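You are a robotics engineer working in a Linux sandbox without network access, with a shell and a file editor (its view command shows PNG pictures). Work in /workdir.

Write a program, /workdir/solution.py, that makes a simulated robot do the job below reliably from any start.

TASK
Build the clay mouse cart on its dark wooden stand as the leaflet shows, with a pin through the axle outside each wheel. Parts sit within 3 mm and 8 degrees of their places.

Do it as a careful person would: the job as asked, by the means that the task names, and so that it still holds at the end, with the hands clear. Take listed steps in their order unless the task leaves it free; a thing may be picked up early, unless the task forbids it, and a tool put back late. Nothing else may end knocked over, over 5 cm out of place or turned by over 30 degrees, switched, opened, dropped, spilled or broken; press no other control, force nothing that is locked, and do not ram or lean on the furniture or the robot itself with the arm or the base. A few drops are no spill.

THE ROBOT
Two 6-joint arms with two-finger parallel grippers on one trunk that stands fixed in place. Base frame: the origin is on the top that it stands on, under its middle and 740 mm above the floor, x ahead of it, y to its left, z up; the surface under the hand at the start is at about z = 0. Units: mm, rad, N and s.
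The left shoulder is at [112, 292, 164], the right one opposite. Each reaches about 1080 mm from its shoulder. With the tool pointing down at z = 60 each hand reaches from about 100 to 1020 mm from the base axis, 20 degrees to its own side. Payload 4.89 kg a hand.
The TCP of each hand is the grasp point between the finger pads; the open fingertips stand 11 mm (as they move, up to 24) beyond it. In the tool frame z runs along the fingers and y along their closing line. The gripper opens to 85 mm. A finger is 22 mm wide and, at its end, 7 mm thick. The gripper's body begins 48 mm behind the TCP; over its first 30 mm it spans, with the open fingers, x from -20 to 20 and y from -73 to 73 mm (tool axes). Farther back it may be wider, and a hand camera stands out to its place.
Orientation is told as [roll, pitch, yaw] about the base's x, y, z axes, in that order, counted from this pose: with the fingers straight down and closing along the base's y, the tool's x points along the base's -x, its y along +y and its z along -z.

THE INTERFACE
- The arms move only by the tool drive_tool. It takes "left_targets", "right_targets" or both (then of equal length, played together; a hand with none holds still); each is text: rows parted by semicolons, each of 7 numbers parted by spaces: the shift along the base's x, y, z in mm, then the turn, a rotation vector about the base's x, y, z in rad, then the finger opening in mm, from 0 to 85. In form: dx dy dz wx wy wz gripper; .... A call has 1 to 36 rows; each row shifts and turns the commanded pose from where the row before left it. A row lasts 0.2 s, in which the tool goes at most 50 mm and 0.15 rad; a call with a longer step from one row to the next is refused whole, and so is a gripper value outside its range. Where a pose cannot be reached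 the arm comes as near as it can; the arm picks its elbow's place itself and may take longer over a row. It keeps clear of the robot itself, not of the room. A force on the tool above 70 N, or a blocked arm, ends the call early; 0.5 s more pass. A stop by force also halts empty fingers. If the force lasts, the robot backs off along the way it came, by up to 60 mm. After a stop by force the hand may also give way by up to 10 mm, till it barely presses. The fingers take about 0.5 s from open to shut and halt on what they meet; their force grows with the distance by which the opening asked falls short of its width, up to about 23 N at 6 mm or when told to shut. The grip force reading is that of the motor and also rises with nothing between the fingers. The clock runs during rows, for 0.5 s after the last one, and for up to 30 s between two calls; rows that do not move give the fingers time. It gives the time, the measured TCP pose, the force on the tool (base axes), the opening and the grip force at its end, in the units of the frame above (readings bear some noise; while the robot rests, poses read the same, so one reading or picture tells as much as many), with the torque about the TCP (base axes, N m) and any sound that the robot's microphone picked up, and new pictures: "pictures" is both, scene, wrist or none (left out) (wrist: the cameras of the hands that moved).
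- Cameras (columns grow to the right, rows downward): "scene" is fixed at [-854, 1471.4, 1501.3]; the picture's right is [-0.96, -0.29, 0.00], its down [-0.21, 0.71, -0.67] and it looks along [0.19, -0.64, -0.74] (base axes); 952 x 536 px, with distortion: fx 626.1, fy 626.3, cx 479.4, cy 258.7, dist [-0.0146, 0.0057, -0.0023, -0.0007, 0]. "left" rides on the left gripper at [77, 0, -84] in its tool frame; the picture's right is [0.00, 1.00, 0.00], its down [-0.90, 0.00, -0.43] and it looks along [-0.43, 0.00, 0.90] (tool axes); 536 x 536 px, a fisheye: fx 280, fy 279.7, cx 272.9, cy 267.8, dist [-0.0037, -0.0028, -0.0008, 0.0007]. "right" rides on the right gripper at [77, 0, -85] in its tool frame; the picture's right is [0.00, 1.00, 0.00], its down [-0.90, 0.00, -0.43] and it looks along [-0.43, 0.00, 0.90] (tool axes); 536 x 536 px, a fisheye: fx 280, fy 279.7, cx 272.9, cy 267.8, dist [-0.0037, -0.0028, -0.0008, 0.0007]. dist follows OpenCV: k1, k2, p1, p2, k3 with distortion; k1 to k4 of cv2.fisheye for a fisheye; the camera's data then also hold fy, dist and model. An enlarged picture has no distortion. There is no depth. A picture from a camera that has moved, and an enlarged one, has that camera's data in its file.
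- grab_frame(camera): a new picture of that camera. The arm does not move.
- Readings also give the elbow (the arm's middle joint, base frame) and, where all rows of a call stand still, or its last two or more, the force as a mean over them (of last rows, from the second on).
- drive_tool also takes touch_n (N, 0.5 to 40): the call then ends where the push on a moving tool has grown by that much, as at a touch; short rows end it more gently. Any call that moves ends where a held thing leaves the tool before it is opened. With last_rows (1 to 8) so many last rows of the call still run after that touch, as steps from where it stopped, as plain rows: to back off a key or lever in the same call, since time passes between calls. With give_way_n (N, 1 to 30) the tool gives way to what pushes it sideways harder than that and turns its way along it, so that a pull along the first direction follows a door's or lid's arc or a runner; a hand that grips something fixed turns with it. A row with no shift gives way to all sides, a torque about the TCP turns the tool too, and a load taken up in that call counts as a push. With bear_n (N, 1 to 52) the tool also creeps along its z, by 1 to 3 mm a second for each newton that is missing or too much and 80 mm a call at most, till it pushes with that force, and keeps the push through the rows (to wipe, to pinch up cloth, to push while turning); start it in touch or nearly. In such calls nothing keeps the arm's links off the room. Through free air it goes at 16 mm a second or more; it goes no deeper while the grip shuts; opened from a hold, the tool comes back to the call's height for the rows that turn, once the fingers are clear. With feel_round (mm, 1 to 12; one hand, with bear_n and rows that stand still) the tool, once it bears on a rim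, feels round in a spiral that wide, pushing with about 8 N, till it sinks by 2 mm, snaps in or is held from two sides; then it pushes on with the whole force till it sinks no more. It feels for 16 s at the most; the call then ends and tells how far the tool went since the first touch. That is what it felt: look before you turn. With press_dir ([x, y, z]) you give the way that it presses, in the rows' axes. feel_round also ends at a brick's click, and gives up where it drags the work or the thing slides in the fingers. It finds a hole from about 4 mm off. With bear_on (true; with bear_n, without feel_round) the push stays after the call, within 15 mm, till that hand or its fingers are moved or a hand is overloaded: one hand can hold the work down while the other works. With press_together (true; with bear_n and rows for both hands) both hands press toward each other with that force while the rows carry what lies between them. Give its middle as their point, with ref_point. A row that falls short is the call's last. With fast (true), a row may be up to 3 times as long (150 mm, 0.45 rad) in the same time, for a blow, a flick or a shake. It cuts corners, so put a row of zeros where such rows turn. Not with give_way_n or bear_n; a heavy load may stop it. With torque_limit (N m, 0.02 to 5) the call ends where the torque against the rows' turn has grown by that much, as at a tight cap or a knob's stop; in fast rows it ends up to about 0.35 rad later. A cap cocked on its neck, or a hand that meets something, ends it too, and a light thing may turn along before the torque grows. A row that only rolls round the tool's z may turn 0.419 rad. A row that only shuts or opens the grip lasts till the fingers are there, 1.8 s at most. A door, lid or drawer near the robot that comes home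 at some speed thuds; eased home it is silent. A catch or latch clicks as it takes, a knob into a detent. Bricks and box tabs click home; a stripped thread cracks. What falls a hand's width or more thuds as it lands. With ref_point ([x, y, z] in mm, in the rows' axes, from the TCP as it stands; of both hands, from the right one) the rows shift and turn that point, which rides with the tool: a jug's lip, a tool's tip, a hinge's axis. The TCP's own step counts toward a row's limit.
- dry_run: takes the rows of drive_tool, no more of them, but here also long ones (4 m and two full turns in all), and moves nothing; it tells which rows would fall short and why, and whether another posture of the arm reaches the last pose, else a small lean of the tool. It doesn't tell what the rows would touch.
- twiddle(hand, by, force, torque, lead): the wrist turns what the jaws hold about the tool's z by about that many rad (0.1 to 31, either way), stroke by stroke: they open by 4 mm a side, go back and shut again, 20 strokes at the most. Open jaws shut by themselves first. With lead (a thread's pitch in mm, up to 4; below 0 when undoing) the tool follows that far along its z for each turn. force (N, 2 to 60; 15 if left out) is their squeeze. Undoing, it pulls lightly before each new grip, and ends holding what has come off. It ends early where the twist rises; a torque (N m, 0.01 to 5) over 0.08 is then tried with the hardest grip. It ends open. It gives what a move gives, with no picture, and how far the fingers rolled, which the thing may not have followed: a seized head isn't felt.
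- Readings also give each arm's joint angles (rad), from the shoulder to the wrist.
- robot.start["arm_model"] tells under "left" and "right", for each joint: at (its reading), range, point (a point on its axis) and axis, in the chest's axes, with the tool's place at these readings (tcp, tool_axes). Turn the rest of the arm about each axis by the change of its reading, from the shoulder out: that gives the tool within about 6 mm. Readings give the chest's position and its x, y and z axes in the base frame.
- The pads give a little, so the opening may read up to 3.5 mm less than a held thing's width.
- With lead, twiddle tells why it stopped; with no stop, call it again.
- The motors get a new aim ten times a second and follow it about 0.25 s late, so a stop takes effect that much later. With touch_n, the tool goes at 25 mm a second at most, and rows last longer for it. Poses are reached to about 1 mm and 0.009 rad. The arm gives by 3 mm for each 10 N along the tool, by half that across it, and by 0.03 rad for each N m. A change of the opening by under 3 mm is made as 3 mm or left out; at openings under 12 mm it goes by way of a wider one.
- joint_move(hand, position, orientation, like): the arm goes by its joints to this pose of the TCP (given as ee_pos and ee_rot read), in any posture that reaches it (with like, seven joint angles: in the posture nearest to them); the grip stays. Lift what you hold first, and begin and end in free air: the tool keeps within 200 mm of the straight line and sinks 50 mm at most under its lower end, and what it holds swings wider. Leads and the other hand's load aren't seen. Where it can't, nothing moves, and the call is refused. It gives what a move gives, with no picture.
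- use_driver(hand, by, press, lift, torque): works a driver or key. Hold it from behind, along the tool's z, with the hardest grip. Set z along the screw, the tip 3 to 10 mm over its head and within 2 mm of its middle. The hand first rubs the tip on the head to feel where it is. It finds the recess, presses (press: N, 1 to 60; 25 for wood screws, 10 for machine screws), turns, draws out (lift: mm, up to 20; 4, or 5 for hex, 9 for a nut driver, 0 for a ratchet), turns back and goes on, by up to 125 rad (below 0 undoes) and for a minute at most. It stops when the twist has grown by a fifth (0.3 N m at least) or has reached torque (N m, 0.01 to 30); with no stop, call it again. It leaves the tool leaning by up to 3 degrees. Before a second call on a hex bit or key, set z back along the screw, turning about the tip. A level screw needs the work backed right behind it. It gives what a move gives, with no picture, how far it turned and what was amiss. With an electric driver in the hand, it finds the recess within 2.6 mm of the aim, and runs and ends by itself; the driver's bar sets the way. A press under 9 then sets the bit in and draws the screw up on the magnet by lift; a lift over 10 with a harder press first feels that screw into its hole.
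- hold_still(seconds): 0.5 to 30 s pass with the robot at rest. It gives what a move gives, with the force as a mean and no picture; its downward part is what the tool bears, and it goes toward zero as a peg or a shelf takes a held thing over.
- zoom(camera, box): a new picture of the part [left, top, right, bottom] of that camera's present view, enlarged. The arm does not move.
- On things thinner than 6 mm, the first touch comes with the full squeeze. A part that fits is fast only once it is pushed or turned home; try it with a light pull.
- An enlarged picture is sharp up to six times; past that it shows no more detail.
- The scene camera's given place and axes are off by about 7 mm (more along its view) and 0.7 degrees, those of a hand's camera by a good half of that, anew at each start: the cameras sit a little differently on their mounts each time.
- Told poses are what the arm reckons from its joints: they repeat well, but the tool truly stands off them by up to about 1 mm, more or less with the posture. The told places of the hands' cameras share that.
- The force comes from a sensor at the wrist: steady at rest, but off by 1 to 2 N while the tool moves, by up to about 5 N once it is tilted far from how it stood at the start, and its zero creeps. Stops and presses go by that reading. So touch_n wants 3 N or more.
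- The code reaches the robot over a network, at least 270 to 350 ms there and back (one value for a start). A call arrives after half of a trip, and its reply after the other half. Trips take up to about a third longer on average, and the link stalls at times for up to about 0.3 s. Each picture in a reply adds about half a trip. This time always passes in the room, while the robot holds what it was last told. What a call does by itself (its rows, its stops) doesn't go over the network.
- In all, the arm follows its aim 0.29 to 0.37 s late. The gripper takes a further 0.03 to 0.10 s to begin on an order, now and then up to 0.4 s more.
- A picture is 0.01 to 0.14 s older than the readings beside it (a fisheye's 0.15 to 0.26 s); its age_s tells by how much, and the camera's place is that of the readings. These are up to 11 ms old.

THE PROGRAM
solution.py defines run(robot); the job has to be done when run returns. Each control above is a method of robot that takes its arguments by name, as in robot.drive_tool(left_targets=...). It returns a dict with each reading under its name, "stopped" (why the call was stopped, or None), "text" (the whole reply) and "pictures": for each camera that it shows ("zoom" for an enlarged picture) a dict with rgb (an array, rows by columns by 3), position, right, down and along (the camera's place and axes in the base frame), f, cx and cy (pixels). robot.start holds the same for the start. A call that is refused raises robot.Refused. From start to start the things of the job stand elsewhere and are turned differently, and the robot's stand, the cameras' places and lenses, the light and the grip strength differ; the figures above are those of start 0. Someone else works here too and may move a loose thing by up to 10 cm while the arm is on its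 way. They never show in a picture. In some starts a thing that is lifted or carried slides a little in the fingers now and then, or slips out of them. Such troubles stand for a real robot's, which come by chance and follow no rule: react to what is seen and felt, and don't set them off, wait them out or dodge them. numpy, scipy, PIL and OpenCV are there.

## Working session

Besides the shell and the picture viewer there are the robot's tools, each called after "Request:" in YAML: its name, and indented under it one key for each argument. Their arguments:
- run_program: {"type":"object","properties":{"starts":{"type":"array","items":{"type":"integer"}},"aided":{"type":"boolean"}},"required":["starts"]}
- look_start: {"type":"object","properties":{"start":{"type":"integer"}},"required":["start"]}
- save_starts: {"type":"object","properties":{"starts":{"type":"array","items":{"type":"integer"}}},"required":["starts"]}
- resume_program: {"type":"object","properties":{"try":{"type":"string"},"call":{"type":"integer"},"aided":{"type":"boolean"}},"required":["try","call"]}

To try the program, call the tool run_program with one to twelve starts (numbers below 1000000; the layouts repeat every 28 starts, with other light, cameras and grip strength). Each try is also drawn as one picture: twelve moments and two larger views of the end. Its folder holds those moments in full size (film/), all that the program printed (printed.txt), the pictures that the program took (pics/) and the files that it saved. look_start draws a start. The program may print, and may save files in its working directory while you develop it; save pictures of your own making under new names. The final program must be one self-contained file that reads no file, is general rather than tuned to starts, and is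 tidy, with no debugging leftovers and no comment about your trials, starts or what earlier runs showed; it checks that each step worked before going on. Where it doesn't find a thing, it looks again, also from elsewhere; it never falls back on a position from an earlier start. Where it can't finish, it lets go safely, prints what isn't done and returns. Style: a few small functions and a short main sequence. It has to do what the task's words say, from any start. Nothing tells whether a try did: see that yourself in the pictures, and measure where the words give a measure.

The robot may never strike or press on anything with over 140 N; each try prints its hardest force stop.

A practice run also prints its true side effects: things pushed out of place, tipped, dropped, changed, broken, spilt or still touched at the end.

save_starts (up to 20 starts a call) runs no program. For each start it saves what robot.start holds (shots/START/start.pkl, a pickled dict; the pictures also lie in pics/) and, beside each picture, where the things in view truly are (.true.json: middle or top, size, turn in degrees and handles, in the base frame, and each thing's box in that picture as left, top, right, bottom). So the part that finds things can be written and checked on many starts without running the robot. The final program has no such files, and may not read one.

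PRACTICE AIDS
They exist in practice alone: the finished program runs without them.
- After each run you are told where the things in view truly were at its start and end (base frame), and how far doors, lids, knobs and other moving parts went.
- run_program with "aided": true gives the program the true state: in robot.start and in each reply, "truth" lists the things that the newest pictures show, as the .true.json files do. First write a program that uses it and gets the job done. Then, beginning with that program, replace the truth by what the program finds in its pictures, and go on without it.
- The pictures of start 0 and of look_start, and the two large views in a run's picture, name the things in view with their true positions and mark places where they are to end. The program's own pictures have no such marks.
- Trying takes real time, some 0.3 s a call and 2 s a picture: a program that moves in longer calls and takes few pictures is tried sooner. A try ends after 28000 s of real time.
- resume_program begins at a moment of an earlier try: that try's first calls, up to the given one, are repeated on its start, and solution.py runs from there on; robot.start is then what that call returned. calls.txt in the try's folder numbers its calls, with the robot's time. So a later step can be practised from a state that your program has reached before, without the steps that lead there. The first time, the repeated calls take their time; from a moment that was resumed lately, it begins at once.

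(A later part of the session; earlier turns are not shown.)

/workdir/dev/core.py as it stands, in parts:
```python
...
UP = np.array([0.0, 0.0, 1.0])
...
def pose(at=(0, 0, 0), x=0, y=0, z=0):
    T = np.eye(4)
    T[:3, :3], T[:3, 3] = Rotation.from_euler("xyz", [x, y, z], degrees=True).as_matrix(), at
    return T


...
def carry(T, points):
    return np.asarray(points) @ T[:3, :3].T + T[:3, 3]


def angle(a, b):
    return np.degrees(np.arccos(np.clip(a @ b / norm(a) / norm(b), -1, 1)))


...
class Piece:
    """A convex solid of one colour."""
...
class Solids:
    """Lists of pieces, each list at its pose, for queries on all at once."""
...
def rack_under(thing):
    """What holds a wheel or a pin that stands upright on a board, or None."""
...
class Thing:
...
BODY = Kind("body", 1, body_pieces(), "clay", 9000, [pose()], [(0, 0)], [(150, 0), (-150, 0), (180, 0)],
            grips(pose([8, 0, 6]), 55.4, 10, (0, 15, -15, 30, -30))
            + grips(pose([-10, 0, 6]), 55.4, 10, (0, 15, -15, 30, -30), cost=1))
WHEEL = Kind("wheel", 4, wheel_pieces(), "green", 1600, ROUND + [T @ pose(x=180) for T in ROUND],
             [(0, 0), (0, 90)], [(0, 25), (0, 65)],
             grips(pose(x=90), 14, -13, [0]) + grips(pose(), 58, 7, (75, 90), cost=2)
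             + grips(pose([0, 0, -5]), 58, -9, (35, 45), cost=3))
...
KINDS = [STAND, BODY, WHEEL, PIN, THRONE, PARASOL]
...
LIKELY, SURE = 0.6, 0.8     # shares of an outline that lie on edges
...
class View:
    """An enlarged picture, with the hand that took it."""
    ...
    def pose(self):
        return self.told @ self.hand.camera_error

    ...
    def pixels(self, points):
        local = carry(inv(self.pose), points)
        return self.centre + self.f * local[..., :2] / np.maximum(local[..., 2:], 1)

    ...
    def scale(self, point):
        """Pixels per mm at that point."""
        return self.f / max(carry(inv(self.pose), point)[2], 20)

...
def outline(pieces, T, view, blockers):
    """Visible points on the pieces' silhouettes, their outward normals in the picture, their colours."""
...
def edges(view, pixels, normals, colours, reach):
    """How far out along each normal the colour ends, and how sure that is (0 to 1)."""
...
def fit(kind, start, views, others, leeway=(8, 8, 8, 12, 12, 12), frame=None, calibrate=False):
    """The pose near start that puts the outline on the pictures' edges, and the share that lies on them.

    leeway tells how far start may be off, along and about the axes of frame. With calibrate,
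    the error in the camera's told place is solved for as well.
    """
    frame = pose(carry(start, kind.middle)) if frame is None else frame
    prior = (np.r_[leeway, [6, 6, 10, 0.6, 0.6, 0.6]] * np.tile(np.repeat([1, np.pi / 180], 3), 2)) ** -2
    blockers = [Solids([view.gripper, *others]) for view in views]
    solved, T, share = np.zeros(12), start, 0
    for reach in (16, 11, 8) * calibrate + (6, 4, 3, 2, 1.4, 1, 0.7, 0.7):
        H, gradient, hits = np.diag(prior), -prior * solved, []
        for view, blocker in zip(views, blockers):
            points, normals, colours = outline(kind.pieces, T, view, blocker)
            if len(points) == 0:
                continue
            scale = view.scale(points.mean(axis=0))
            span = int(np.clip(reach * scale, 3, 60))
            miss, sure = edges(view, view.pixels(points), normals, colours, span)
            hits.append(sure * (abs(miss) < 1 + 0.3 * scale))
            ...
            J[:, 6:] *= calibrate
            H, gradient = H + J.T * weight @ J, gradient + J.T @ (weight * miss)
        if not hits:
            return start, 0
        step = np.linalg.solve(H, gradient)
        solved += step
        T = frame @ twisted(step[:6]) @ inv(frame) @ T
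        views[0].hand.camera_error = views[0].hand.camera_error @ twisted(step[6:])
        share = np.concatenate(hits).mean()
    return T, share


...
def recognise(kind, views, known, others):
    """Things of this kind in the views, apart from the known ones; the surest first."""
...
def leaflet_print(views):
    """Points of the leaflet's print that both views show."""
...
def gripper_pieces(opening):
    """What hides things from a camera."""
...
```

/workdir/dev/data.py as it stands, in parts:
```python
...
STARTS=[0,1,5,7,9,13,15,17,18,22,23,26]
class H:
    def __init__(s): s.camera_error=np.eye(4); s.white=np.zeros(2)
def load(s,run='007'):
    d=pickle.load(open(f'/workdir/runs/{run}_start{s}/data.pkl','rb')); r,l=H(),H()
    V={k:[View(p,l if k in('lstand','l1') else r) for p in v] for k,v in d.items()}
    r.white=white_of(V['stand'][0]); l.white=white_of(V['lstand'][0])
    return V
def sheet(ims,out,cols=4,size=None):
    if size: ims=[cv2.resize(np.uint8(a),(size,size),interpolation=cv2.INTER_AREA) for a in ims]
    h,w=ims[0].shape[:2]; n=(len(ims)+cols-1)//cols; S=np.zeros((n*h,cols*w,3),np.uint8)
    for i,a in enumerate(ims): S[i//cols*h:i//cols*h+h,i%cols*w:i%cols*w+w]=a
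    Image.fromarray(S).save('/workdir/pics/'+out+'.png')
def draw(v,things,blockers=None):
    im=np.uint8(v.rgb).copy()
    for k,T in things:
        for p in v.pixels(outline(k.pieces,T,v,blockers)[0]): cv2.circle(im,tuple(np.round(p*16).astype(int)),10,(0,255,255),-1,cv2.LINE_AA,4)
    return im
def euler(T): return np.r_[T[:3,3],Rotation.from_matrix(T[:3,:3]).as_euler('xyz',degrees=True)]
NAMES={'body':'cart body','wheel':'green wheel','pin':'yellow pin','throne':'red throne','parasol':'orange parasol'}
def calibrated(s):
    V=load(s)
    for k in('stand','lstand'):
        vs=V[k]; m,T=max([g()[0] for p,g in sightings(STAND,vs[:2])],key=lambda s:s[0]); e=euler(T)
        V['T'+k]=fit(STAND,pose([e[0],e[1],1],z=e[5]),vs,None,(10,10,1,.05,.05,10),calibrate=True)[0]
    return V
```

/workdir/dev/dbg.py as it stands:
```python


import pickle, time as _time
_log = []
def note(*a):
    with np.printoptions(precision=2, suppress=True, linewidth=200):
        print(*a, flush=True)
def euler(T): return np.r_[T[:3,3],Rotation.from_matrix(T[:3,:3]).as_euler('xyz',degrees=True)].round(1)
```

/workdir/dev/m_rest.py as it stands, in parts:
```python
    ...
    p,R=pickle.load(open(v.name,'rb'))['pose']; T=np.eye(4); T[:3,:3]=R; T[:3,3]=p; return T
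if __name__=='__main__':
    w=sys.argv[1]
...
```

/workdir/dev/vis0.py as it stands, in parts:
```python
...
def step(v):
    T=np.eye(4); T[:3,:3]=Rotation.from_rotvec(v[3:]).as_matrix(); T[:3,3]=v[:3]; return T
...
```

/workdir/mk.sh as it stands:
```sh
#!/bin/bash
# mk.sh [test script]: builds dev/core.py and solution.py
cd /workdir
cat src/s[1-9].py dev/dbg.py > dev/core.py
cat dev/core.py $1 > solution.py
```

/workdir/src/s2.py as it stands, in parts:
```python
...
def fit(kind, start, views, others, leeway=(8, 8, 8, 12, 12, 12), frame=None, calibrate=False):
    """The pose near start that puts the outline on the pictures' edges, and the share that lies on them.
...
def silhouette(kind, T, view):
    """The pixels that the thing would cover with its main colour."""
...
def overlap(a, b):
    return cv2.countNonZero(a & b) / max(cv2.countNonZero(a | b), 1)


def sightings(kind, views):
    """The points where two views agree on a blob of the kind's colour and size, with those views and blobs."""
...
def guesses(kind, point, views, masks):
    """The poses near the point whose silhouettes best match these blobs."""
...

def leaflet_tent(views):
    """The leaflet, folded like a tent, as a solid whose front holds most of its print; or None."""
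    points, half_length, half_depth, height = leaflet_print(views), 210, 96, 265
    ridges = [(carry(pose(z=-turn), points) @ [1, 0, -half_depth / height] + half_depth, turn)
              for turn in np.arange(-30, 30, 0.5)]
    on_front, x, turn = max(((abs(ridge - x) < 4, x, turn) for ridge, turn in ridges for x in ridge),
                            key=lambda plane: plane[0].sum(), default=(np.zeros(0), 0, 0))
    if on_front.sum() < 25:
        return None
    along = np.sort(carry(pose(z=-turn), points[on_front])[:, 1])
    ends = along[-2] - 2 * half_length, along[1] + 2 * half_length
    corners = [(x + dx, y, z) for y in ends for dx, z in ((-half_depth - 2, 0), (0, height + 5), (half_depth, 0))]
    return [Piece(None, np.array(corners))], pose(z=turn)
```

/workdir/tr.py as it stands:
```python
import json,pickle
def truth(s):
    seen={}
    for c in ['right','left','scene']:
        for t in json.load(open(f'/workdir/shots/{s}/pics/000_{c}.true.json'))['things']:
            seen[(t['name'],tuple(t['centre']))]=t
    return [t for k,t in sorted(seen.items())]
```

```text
truly, at the start (base frame, mm): wooden cart stand middle [333.0, 149.0, 35.0], turned -87.0 degrees; cart body middle [227.0, 462.0, 48.0], turned 25.0 degrees; green wheel middle [341.0, 313.0, 41.0], turned 177.0 degrees; yellow pin middle [433.0, 357.0, 42.0], turned -93.0 degrees; green wheel middle [362.0, 2.0, 41.0], turned 178.0 degrees; yellow pin middle [451.0, 4.0, 42.0], turned -92.0 degrees; green wheel middle [236.0, 319.0, 41.0], turned 177.0 degrees; yellow pin middle [429.0, 302.0, 42.0], turned -93.0 degrees; green wheel middle [257.0, 6.0, 41.0], turned 178.0 degrees; yellow pin middle [449.0, -51.0, 42.0], turned -92.0 degrees; red throne middle [275.0, -109.0, 38.0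], turned -124.0 degrees; orange parasol middle [303.0, -52.0, 58.0], turned 30.0 degrees; cloth middle [326.0, 752.0, 26.0], its own corners [[323.0, 753.0, 1.0], [283.0, 845.0, 10.0], [275.0, 702.0, 16.0], [271.0, 649.0, 1.0]], 20% lying open; cart body board middle [327.0, 424.0, 16.0], turned -93.0 degrees; parasol board middle [338.0, -67.0, 17.0], turned -92.0 degrees; leaflet middle [619.0, 206.0, 133.0], turned -93.0 degrees
truly, at the end (base frame, mm): wooden cart stand middle [333.0, 149.0, 35.0], turned -87.0 degrees; cart body middle [227.0, 462.0, 48.0], turned 25.0 degrees; green wheel middle [341.0, 313.0, 41.0], turned 177.0 degrees; yellow pin middle [433.0, 357.0, 42.0], turned -93.0 degrees; green wheel middle [362.0, 2.0, 41.0], turned 178.0 degrees; yellow pin middle [451.0, 4.0, 42.0], turned -92.0 degrees; green wheel middle [236.0, 319.0, 41.0], turned 177.0 degrees; yellow pin middle [429.0, 302.0, 42.0], turned -93.0 degrees; green wheel middle [257.0, 6.0, 41.0], turned 178.0 degrees; yellow pin middle [449.0, -51.0, 42.0], turned -92.0 degrees; red throne middle [275.0, -109.0, 38.0], turned -124.0 degrees; orange parasol middle [303.0, -52.0, 58.0], turned 30.0 degrees; cart body board middle [327.0, 424.0, 16.0], turned -93.0 degrees; cloth middle [326.0, 752.0, 26.0], its own corners [[323.0, 753.0, 1.0], [283.0, 845.0, 10.0], [275.0, 702.0, 16.0], [271.0, 649.0, 1.0]], 20% lying open; leaflet middle [515.0, -594.0, 513.0], turned -180.0 degrees; parasol board middle [338.0, -67.0, 17.0], turned -92.0 degrees
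n wheel [256.7   7.3  40.4] 89 0.79
seen pin [448.4 -49.8  41.4] 0 0.86
seen pin [450.4   5.2  41.3] 0 0.82
seen pin [423.2 -41.3  96. ] 1 0.25
seen pin [423.5 -40.9  95.4] 2 0.23
seen pin [423.3 -40.9  96.9] 2 0.23
seen pin [423.4 -40.9  96.9] 2 0.22
seen pin [423.4 -40.9  97. ] 2 0.22
seen pin [423.4 -41.1  96.8] 2 0.22
seen throne [ 275.2 -107.8   37. ] 1 0.75
seen parasol [302.4 -51.1  57.3] 135 0.84
  track wheel [362.    3.3  39.9  91.3  84.5 179. ] by [ 0.4  -0.3  -0.31] 0.88
  track wheel [256.7   7.1  40.1 -91.1  87.8  -3.7] by [ 0.02 -0.23 -0.29] 0.86
  track throne [ 275.6 -108.    11.     0.     0.4  145.5] by [ 0.25 -0.12 -0.13] 0.96
  track parasol [ 291.8   -8.4  101.1 -176.4   45.   109.3] by [ 0.02  0.41 -0.23] 0.88
  track throne [ 275.5 -107.8   11.    -0.2    0.   145.6] by [-0.14  0.2   0.01] 0.89
  track parasol [ 291.9   -8.   101.3 -177.4   45.2  107.6] by [0.17 0.36 0.24] 0.87
  track wheel [ 361.9    3.    40.    93.7   81.9 -178.9] by [-0.02 -0.34  0.07] 0.91
  track pin [449.1 -50.   13.2   0.1   0.  179. ] by [ 0.48 -0.28 -0.23] 0.96
  track pin [450.3   5.3  13.6   0.2   0.4   7.6] by [-0.08 -0.18  0.27] 0.95
  track parasol [ 291.8   -8.5  101.3 -179.9   45.   104.3] by [-0.13 -0.51 -0.05] 0.92
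seen pin [418.7  -4.2  99. ] 2 0.2
seen pin [418.1  -4.1  99.5] 3 0.2
seen pin [418.1  -4.1  99.7] 3 0.2
seen pin [418.2  -4.4  99.2] 3 0.19
seen pin [418.5  -4.1  99.4] 3 0.19
seen pin [418.5  -4.1  99.7] 3 0.17
  track pin [ 448.2  -50.5   12.1    0.6   -0.4 -179.9] by [-0.88 -0.56 -1.05] 0.85
  track pin [450.1   4.7  12.8  -0.1   0.6   9.6] by [-0.13 -0.53 -0.79] 0.95
seen body [228.4 460.7  48.6] 1 0.44
seen body [227.7 460.2  47.4] 0 0.41
seen body [227.3 461.3  47.2] 1 0.39
seen body [209.5 479.5  21.7] 152 0.38
seen body [220.8 458.5  23.9] 151 0.3
seen body [221.1 488.5  17.9] 150 0.3
seen body [215.3 484.9  18.4] 179 0.29
seen body [218.3 477.   36.5] 150 0.28
seen body [217.2 478.   19.8] 179 0.25
seen body [224.4 464.1  19.4] 179 0.24
seen body [229.1 456.1  48.6] 1 0.24
seen body [221.1 472.9  47.7] 1 0.23
seen body [223.4 475.4  54.7] 2 0.23
seen body [227.8 458.8  49. ] 1 0.22
seen body [224.5 480.5  34.6] 179 0.22
seen body [220.  474.8  49.6] 1 0.21
seen body [232.2 456.9  55.1] 1 0.21
seen body [228.2 460.4  37.9] 151 0.2
seen wheel [236.  319.4  40.6] 89 0.82
seen wheel [340.9 313.2  40.6] 89 0.82
seen pin [432.3 357.7  41.8] 1 0.83
seen pin [429.3 302.7  41.6] 1 0.81








































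11 130.4

start 27: the program ran to its end; ended at 144 s after 66 calls; force stops 0; side effects: none; picture: runs/008_start27/film.png
truly, at the start (base frame, mm): wooden cart stand middle [344.0, 114.0, 35.0], turned -96.0 degrees; cart body middle [274.0, 399.0, 48.0], turned -107.0 degrees; green wheel middle [386.0, 266.0, 41.0], turned 179.0 degrees; yellow pin middle [476.0, 314.0, 42.0], turned -91.0 degrees; green wheel middle [409.0, -45.0, 41.0], turned -180.0 degrees; yellow pin middle [498.0, -40.0, 42.0], turned -90.0 degrees; green wheel middle [281.0, 268.0, 41.0], turned 179.0 degrees; yellow pin middle [475.0, 259.0, 42.0], turned -91.0 degrees; green wheel middle [304.0, -45.0, 41.0], turned -180.0 degrees; yellow pin middle [498.0, -95.0, 42.0], turned -75.0 degrees; red throne middle [293.0, -109.0, 38.0], turned 168.0 degrees; orange parasol middle [469.0, -159.0, 42.0], turned -35.0 degrees; leaflet middle [663.0, 119.0, 133.0], turned -84.0 degrees; parasol board middle [388.0, -115.0, 17.0], turned -90.0 degrees; cloth middle [376.0, 702.0, 26.0], its own corners [[373.0, 703.0, 1.0], [333.0, 795.0, 10.0], [325.0, 652.0, 16.0], [321.0, 599.0, 1.0]], 20% lying open; cart body board middle [367.0, 376.0, 16.0], turned -91.0 degrees
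truly, at the end (base frame, mm): wooden cart stand middle [344.0, 114.0, 35.0], turned -96.0 degrees; cart body middle [274.0, 399.0, 48.0], turned -107.0 degrees; green wheel middle [386.0, 266.0, 41.0], turned 179.0 degrees; yellow pin middle [476.0, 314.0, 42.0], turned -91.0 degrees; green wheel middle [409.0, -45.0, 41.0], turned -180.0 degrees; yellow pin middle [498.0, -40.0, 42.0], turned -90.0 degrees; green wheel middle [281.0, 268.0, 41.0], turned 179.0 degrees; yellow pin middle [475.0, 259.0, 42.0], turned -91.0 degrees; green wheel middle [304.0, -45.0, 41.0], turned -180.0 degrees; yellow pin middle [498.0, -95.0, 42.0], turned -75.0 degrees; red throne middle [293.0, -109.0, 38.0], turned 168.0 degrees; orange parasol middle [469.0, -159.0, 42.0], turned -35.0 degrees; cart body board middle [367.0, 376.0, 16.0], turned -91.0 degrees; cloth middle [376.0, 702.0, 26.0], its own corners [[373.0, 703.0, 1.0], [333.0, 795.0, 10.0], [325.0, 652.0, 16.0], [321.0, 599.0, 1.0]], 20% lying open; parasol board middle [388.0, -115.0, 17.0], turned -90.0 degrees; leaflet middle [565.0, -644.0, 513.0], turned -180.0 degrees
calibrate right 4 [344.2 113.9   2.1   0.    0.  174.3] [-2.   2.7 -3.3 -0.1  0.3 -0.2] 0.97
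calibrate left 4 [344.5 113.7   1.1   0.    0.  173.9] [ 2.4  1.1  5.4 -0.1  0.2 -0.4] 0.98
leaflet [[634.0, -149.0, 0.0], [730.0, -132.0, 270.0], [825.0, -117.0, 0.0], [551.0, 344.0, 0.0], [648.0, 361.0, 270.0], [742.0, 376.0, 0.0]]
  track stand [342.8 114.1   1.6  -0.6  -0.4 174.3] by [-1.78  0.36  0.57] 0.93
seen wheel [303.8 -45.9  40.4] 90 0.74
seen wheel [408.8 -44.7  40.3] 88 0.73
seen pin [497.5 -39.5  41.6] 0 0.84
seen pin [497.7 -94.1  41.5] 1 0.83
seen pin [490.7 -38.1  58.5] 119 0.26
seen pin [462.5 -76.9  98.3] 2 0.24
seen pin [462.5 -77.1 102.7] 2 0.22
seen pin [462.7 -77.  102.6] 2 0.22
seen pin [462.6 -76.8  99.8] 1 0.21
seen pin [459.9 -79.8 107.4] 109 0.11
seen throne [ 293.  -109.9   37.4] 1 0.99
seen parasol [ 468.9 -159.1   41.3] 80 0.87
  track pin [497.9 -95.   13.7   0.3   0.7 136.1] by [ 0.22 -1.19  0.23] 0.84
  track parasol [ 440.  -213.3   31.   -11.4   80.2   50.5] by [-0.32 -0.25  0.15] 0.83
  track wheel [ 304.   -45.4   40.5   92.1   85.4 -177.7] by [0.18 0.5  0.1 ] 0.88
  track throne [ 292.9 -109.6   11.2    1.1    0.4   78.1] by [-0.05  0.62 -0.34] 0.98
  track wheel [ 304.4  -45.8   40.7   93.6   84.6 -176.6] by [ 0.42 -0.4   0.14] 0.91
  track throne [ 293.1 -110.    11.5    1.     0.4   78. ] by [ 0.17 -0.36  0.27] 0.95
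  track pin [498.1 -40.9  12.8  -0.5  -0.1  27.2] by [ 0.68 -1.32 -0.81] 0.85
  track pin [498.6 -94.7  13.6  -0.7   0.5 137.5] by [ 0.78  0.3  -0.08] 0.93
seen body [274.3 398.4  47.1] 0 0.88
seen wheel [281.6 267.4  40.7] 91 0.75
seen wheel [386.2 263.6  39.7] 94 0.67
seen pin [474.7 257.8  40.7] 1 0.84
seen pin [475.9 312.8  41.1] 1 0.83
  track body [287.2 394.3  28.4   0.1  -0.  162.5] by [-0.02  0.01 -0.18] 0.91
  track wheel [386.4 264.9  40.2  72.8  88.5 160.3] by [0.18 1.34 0.46] 0.91








































12 142.8
```

```bash
cd /workdir; python - <<'E'
s=open('dev/dbg.py').read()
s=s.replace("print(*a, flush=True)","print(*a, flush=True, file=_log)").replace("_log = []","_log = open('log.txt', 'w')")
open('dev/dbg.py','w').write(s)
s=open('dev/data.py').read()
i=s.index('def load'); j=s.index('def sheet')
s=s[:i]+'''STARTS=[2, 4, 9, 13, 15, 16, 17, 18, 20, 23, 26, 27]
KN={k.name:k for k in KINDS}
def load(s,run='008'):
    d=pickle.load(open(f'/workdir/runs/{run}_start{s}/data.pkl','rb')); hands={}
    for n,(e,w) in d['cal'].items(): h=hands[n]=H(); h.camera_error,h.white=e,w
    G=[]
    for n,point,size,vs in d['groups']:
        views=[]
        for raw,tool in vs:
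            v=View(raw,hands[n]); v.tool=tool; v.gripper=gripper_pieces(85),tool; views.append(v)
        G.append((n,point,size,views))
    return G,[Thing(KN[n],T) for n,T in d['things']]
'''+s[j:s.index('def calibrated')]
s=s.replace('''def draw(v,things,blockers=None):
''','''def draw(v,things):
    blockers=Solids([v.gripper])
''')
open('dev/data.py','w').write(s)
E
./mk.sh; cd dev; cat > t0.py <<'E'
from data import *
ims=[]
for s in STARTS:
    G,th=load(s); vs=[g for g in G if isinstance(g[1],str)][0][3]
    t=[x for x in truth(s) if x['name']=='leaflet' and x['centre'][2]<200][0]
    P=carry(inv(pose([*t['centre'][:2],0],z=t['yaw']+90)),leaflet_print(vs))
    k=np.ones(len(P),bool)
    for it in range(6):
        c=np.linalg.lstsq(np.c_[P[k,2],P[k,1],np.ones(k.sum())],P[k,0],rcond=None)[0]; r=P[:,0]-np.c_[P[:,2],P[:,1],np.ones(len(P))]@c; k=abs(r)<max(3,np.median(abs(r))*2)
    print(s,len(P),k.sum(),c,P[k].min(0).round(),P[k].max(0).round())
    if s in(2,23): ims+=[v.rgb for v in vs]
sheet(ims,'a',4,400)
E
python t0.py
```

```text
2 335 306 [  0.58   0.01 -98.04] [ -85. -217.   24.] [ 53. 205. 260.]
4 259 230 [  0.58  -0.01 -98.28] [ -87. -200.   22.] [ 50. 218. 257.]
9 379 329 [  0.58   0.01 -98.17] [ -84. -201.   20.] [ 54. 220. 261.]
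13 261 230 [  0.57  -0.01 -98.7 ] [ -90. -217.   18.] [ 51. 224. 259.]
15 358 330 [  0.58   0.   -99.98] [ -88. -207.   18.] [ 53. 216. 261.]
16 293 251 [  0.58   0.   -98.41] [ -86. -197.   17.] [ 53. 205. 262.]
17 377 338 [  0.58  -0.01 -99.09] [ -86. -214.   24.] [ 49. 206. 257.]
18 237 207 [  0.58   0.01 -99.94] [ -90. -200.   18.] [ 48. 205. 255.]
20 292 238 [  0.58   0.   -96.91] [ -85. -204.   17.] [ 52. 209. 256.]
23 334 287 [  0.58   0.01 -98.53] [ -87. -192.   17.] [ 54. 202. 260.]
26 322 295 [  0.58  -0.01 -98.38] [ -87. -213.   16.] [ 54. 216. 260.]
27 266 222 [  0.58  -0.   -99.45] [ -86. -199.   21.] [ 53. 205. 262.]
```

View /workdir/pics/a.png

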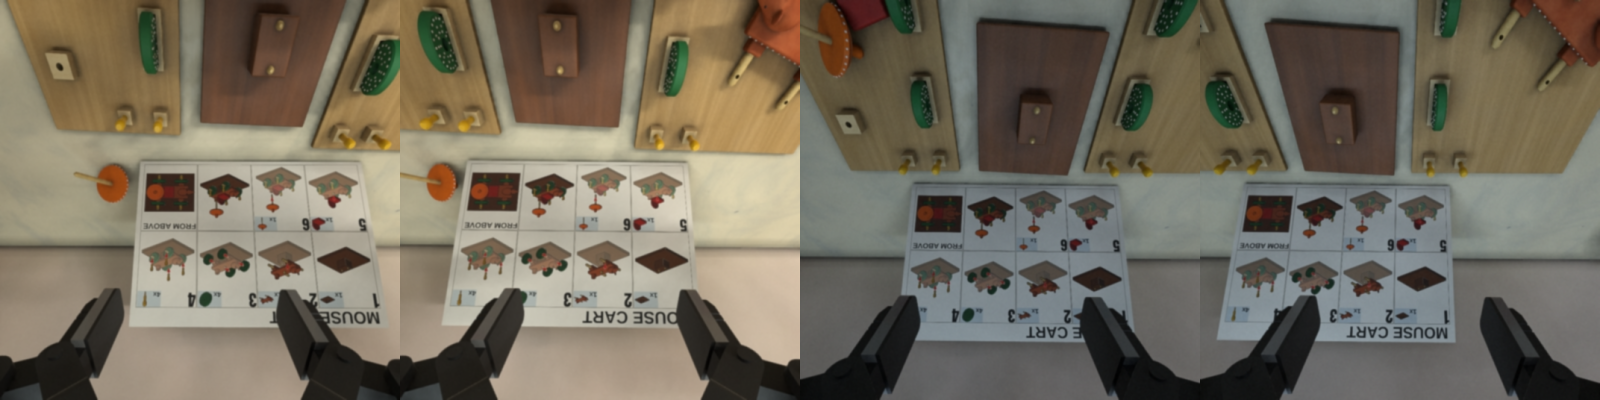

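```bash
cd /workdir; python - <<'E'
s=open('src/s2.py').read()
i=s.index('def leaflet_tent')
s=s[:i]+'''def leaflet_tent(views):
    """The leaflet, folded like a tent, as a solid whose front holds most of its print; or None."""
    points, length, depth, ridge, height = leaflet_print(views), 420, 195, 153, 265
    feet = [(carry(pose(z=-turn), points) @ [1, 0, -ridge / height], turn) for turn in np.arange(-30, 30, 0.5)]
    on_front, x, turn = max(((abs(foot - x) < 3, x, turn) for foot, turn in feet for x in foot),
                            key=lambda plane: plane[0].sum(), default=(np.zeros(0), 0, 0))
    if on_front.sum() < 60:
        return None
    along = carry(pose(z=-turn), points[on_front])[:, 1]
    half = max(length - np.ptp(along) / 2, length / 2) + 3
    corners = [(dx, y, z) for y in (-half, half) for dx, z in ((0, 0), (ridge, height), (depth, 0))]
    return [Piece(None, np.array(corners))], pose(z=turn) @ pose([x, (along.min() + along.max()) / 2, 0])
'''
open('src/s2.py','w').write(s)
E
./mk.sh; cd dev; cat > t0.py <<'E'
from data import *
ims=[]
for s in (2,15):
    G,th=load(s); vs=[g for g in G if g[0]=='left' and g[2]==420][0][3]
    t=[x for x in truth(s) if x['name']=='cart body'][0]
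    T=pose([*t['centre'][:2],29],z=t['yaw']-90)@pose([-13,0,0]); T1,sh=fit(BODY,T,vs,[]); print(sh,euler(T),euler(T1))
    ims+=[draw(v,[(BODY,T1)]) for v in vs]
    p,both,masks=sightings(BODY,vs)[0]; print(p)
    print([np.mean([overlap(silhouette(BODY,T1,v),m) for v,m in zip(both,masks)])])
    for g in guesses(BODY,p,both,masks): print('  ',euler(g),np.mean([overlap(silhouette(BODY,g,v),m) for v,m in zip(both,masks)]))
    ims+=[np.dstack([masks[0]*255,silhouette(BODY,T1,both[0])*255,masks[0]*0])]
sheet(ims,'a',4,400)
E
python t0.py
```

```text
0.8816536338192436 [ 326.45  465.22   29.      0.      0.   -110.  ] [ 325.7   465.73   28.51   -0.01   -0.26 -109.41]
[324.33 461.28  21.58]
[np.float64(0.95408483910173)]
   [ 325.55  466.32   24.62    0.      0.   -105.  ] 0.8561069641627772
   [322.55 456.53  27.45   0.     0.    75.  ] 0.7692841325134057
   [ 322.17  464.23   48.25 -150.      0.   -105.  ] 0.7580947187366835
   [321.19 459.49  47.05 150.     0.    75.  ] 0.7558366224802939
   [322.21 459.58  45.35 180.     0.    75.  ] 0.7517777839817059
   [ 326.82  465.8    24.69    0.      0.   -120.  ] 0.7450291792388537
0.9050668213525984 [389.42 507.9   29.     0.     0.   -83.  ] [389.47 507.91  28.22  -0.02  -0.18 -82.63]
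[390.33 499.64  28.29]
[np.float64(0.9433508772101438)]
   [387.94 508.48  23.96   0.     0.   -75.  ] 0.8052051197592396
   [389.65 508.97  23.85   0.     0.   -90.  ] 0.7978381331584707
   [389.62 498.23  48.81 150.     0.   105.  ] 0.7625832023429461
   [391.54 495.34  32.32   0.     0.   105.  ] 0.753988672188838
   [390.45 495.46  31.12   0.     0.    90.  ] 0.7501575649723797
   [391.29 499.52  44.39 180.     0.    90.  ] 0.7477259273178659
```

View /workdir/pics/a.png

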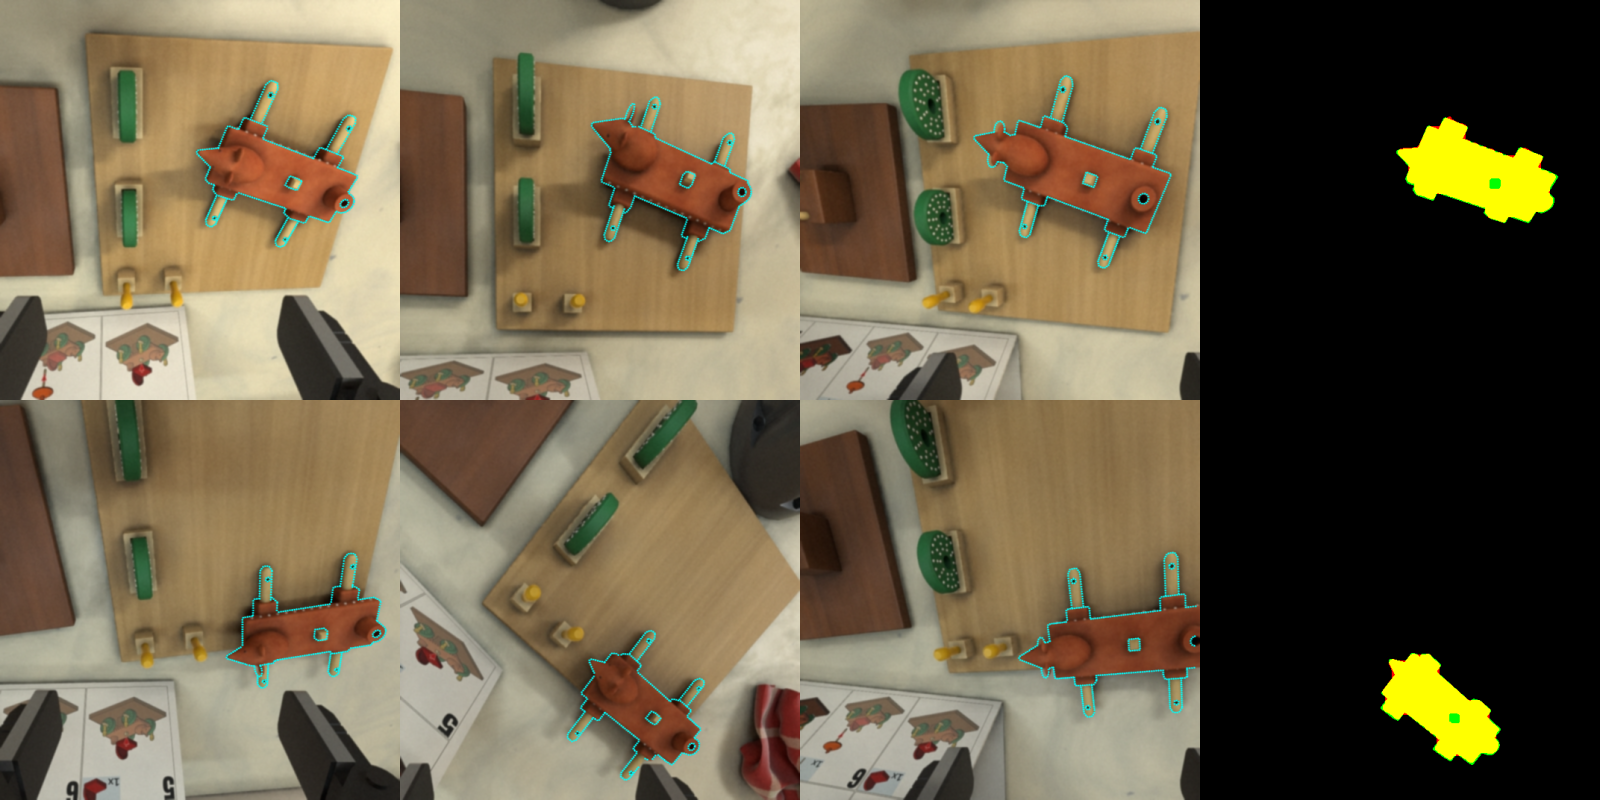

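```bash
cd /workdir; python - <<'E'
s=open('src/s2.py').read()
s=s.replace('''    solved, T, share = np.zeros(12), start, 0
    for reach in (16, 11, 8) * calibrate + (6, 4, 3, 2, 1.4, 1, 0.7, 0.7):
''','''    solved, T, reach = np.zeros(12), start, min(3 + max(leeway[:3]) * kind.size / 200, 16)
    for _ in range(30):
''')
s=s.replace('''        share = np.concatenate(hits).mean()
    return T, share
''','''        if norm(step[:3]) + norm(step[3:6]) * kind.size / 2 < 0.08 * reach:
            if reach < 0.8:
                break
            reach *= 0.6
    return T, np.concatenate(hits).mean()
''')
open('src/s2.py','w').write(s)
E
./mk.sh; cd dev; cat > t2.py <<'E'
from data import *
import core,time
log=[]
core.note=lambda *a:log.append(a)
for s in map(int,sys.argv[1:]) if sys.argv[1:] else STARTS:
    G,_=load(s); tr=truth(s); t0=time.time(); out=[]; ims=[]; good=[]; bad=[0]
    for n,point,size,vs in G:
        if size in(0,400): continue
        found=[]
        for k in KINDS[1:]:
            log.clear(); c=[dict(t) for t in tr if t['name']==NAMES[k.name]]
            for th in recognise(k,vs,[],[f.solid for f in found]):
                t=min(c,key=lambda t:norm(th.middle-t['centre'])); d=norm(th.middle-t['centre']); t['hit']=1
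                tilt=angle(th.pose[:3,2],UP); found.append(th)
                if d>3 or abs(tilt-t['tilt'])>4: out.append(f"{k.name} d={d:.1f} tilt {tilt:.0f}/{t['tilt']}")
            for a in log: (good if a[-1]>LIKELY else bad).append(a[-1])
            out+=[f"MISS {k.name} {size:.0f}" for t in c if 'hit' not in t and abs(np.array(t['centre'])-point)[:2].max()<size*.33]
        ims+=[draw(v,[(f.kind,f.pose) for f in found]) for v in vs]
    print(s,'%.0fs'%(time.time()-t0),min(good),max(bad),out)
    sheet(ims,f's{s}',6,300)
E
(python t2.py 2 4 9 13 15 16 & python t2.py 17 18 20 23 26 27; wait)
```

```text
2 38s 0.71 0.45 []
4 71s 0.68 0.58 []
9 46s 0.7 0.57 []
13 67s 0.65 0.6 []
15 38s 0.61 0.33 ['parasol d=500.7 tilt 79/77']
16 59s 0.62 0.5 ['wheel d=2.3 tilt 99/90']
17 74s 0.67 0.43 ['parasol d=56.9 tilt 42/134']
18 76s 0.62 0.57 []
20 39s 0.62 0.49 ['wheel d=3.0 tilt 86/90', 'wheel d=3.5 tilt 87/90', 'wheel d=2.2 tilt 95/90']
23 52s 0.7 0.27 ['wheel d=1.7 tilt 94/90']
26 50s 0.64 0.56 ['parasol d=55.7 tilt 44/135', 'wheel d=3.3 tilt 87/90']
27 56s 0.67 0.27 ['wheel d=3.1 tilt 94/90']
```

```bash
cd /workdir/dev; cat > t0.py <<'E'
from data import *
ims=[]
def crop(v,things,point,size=80,out=400):
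    c=v.pixels(point); h=size*v.scale(point)/2; k=out/(2*h)
    M=np.array([[k,0,out/2-k*c[0]],[0,k,out/2-k*c[1]]]); im=cv2.warpAffine(np.uint8(v.raw['rgb']),M,(out,out),flags=cv2.INTER_CUBIC)
    for kind,T,oth in things:
        p,n,col=outline(kind.pieces,T,v,Solids([v.gripper]+oth)); px=v.pixels(p); miss,sure=edges(v,px,n,col,int(2.5*v.scale(point)))
        for a,b,s in zip(px,px+n*miss[:,None],sure):
            cv2.circle(im,tuple(np.round(M@[*a,1]).astype(int)),1,(0,255,255),-1)
            if s>.5: cv2.circle(im,tuple(np.round(M@[*b,1]).astype(int)),1,(255,0,0),-1)
    return im
if __name__=='__main__':
  for s in (26,27):
    G,th=load(s)
    for n,point,size,vs in G:
        if 180<size<200 and abs(size-(150+WHEEL.size*.6))<1:
            w=min([t for t in th if t.kind is WHEEL],key=lambda t:norm(t.middle-point)); t=min([t for t in truth(s) if 'wheel' in t['name']],key=lambda t:norm(w.middle-t['centre']))
            T=pose(w.middle,x=90,z=t['yaw']); rack=[rack_under(w)]; T=fit(WHEEL,T,vs,rack,leeway=(3,3,3,.01,.01,.01))[0]
            print(t['centre'],t['yaw'],t['tilt'],euler(T),euler(fit(WHEEL,T,vs,rack)[0]))
            ims+=[crop(v,[(WHEEL,T,rack)],w.middle,75,500) for v in vs]
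  sheet(ims,'a',3)
E
sed -i 's/v.tool=tool;/v.tool=tool; v.raw=raw;/' data.py; cp t0.py crop.py; python t0.py
```

```text
[362.0, 2.0, 41.0] 178.0 90 [361.93   3.15  40.06  90.    -0.   178.  ] [361.88   3.03  40.05  90.36  -1.62 177.47]
[304.0, -45.0, 41.0] -180.0 90 [304.38 -45.7   40.72  90.     0.   180.  ] [304.44 -45.85  40.67  90.45   2.13 179.82]
```

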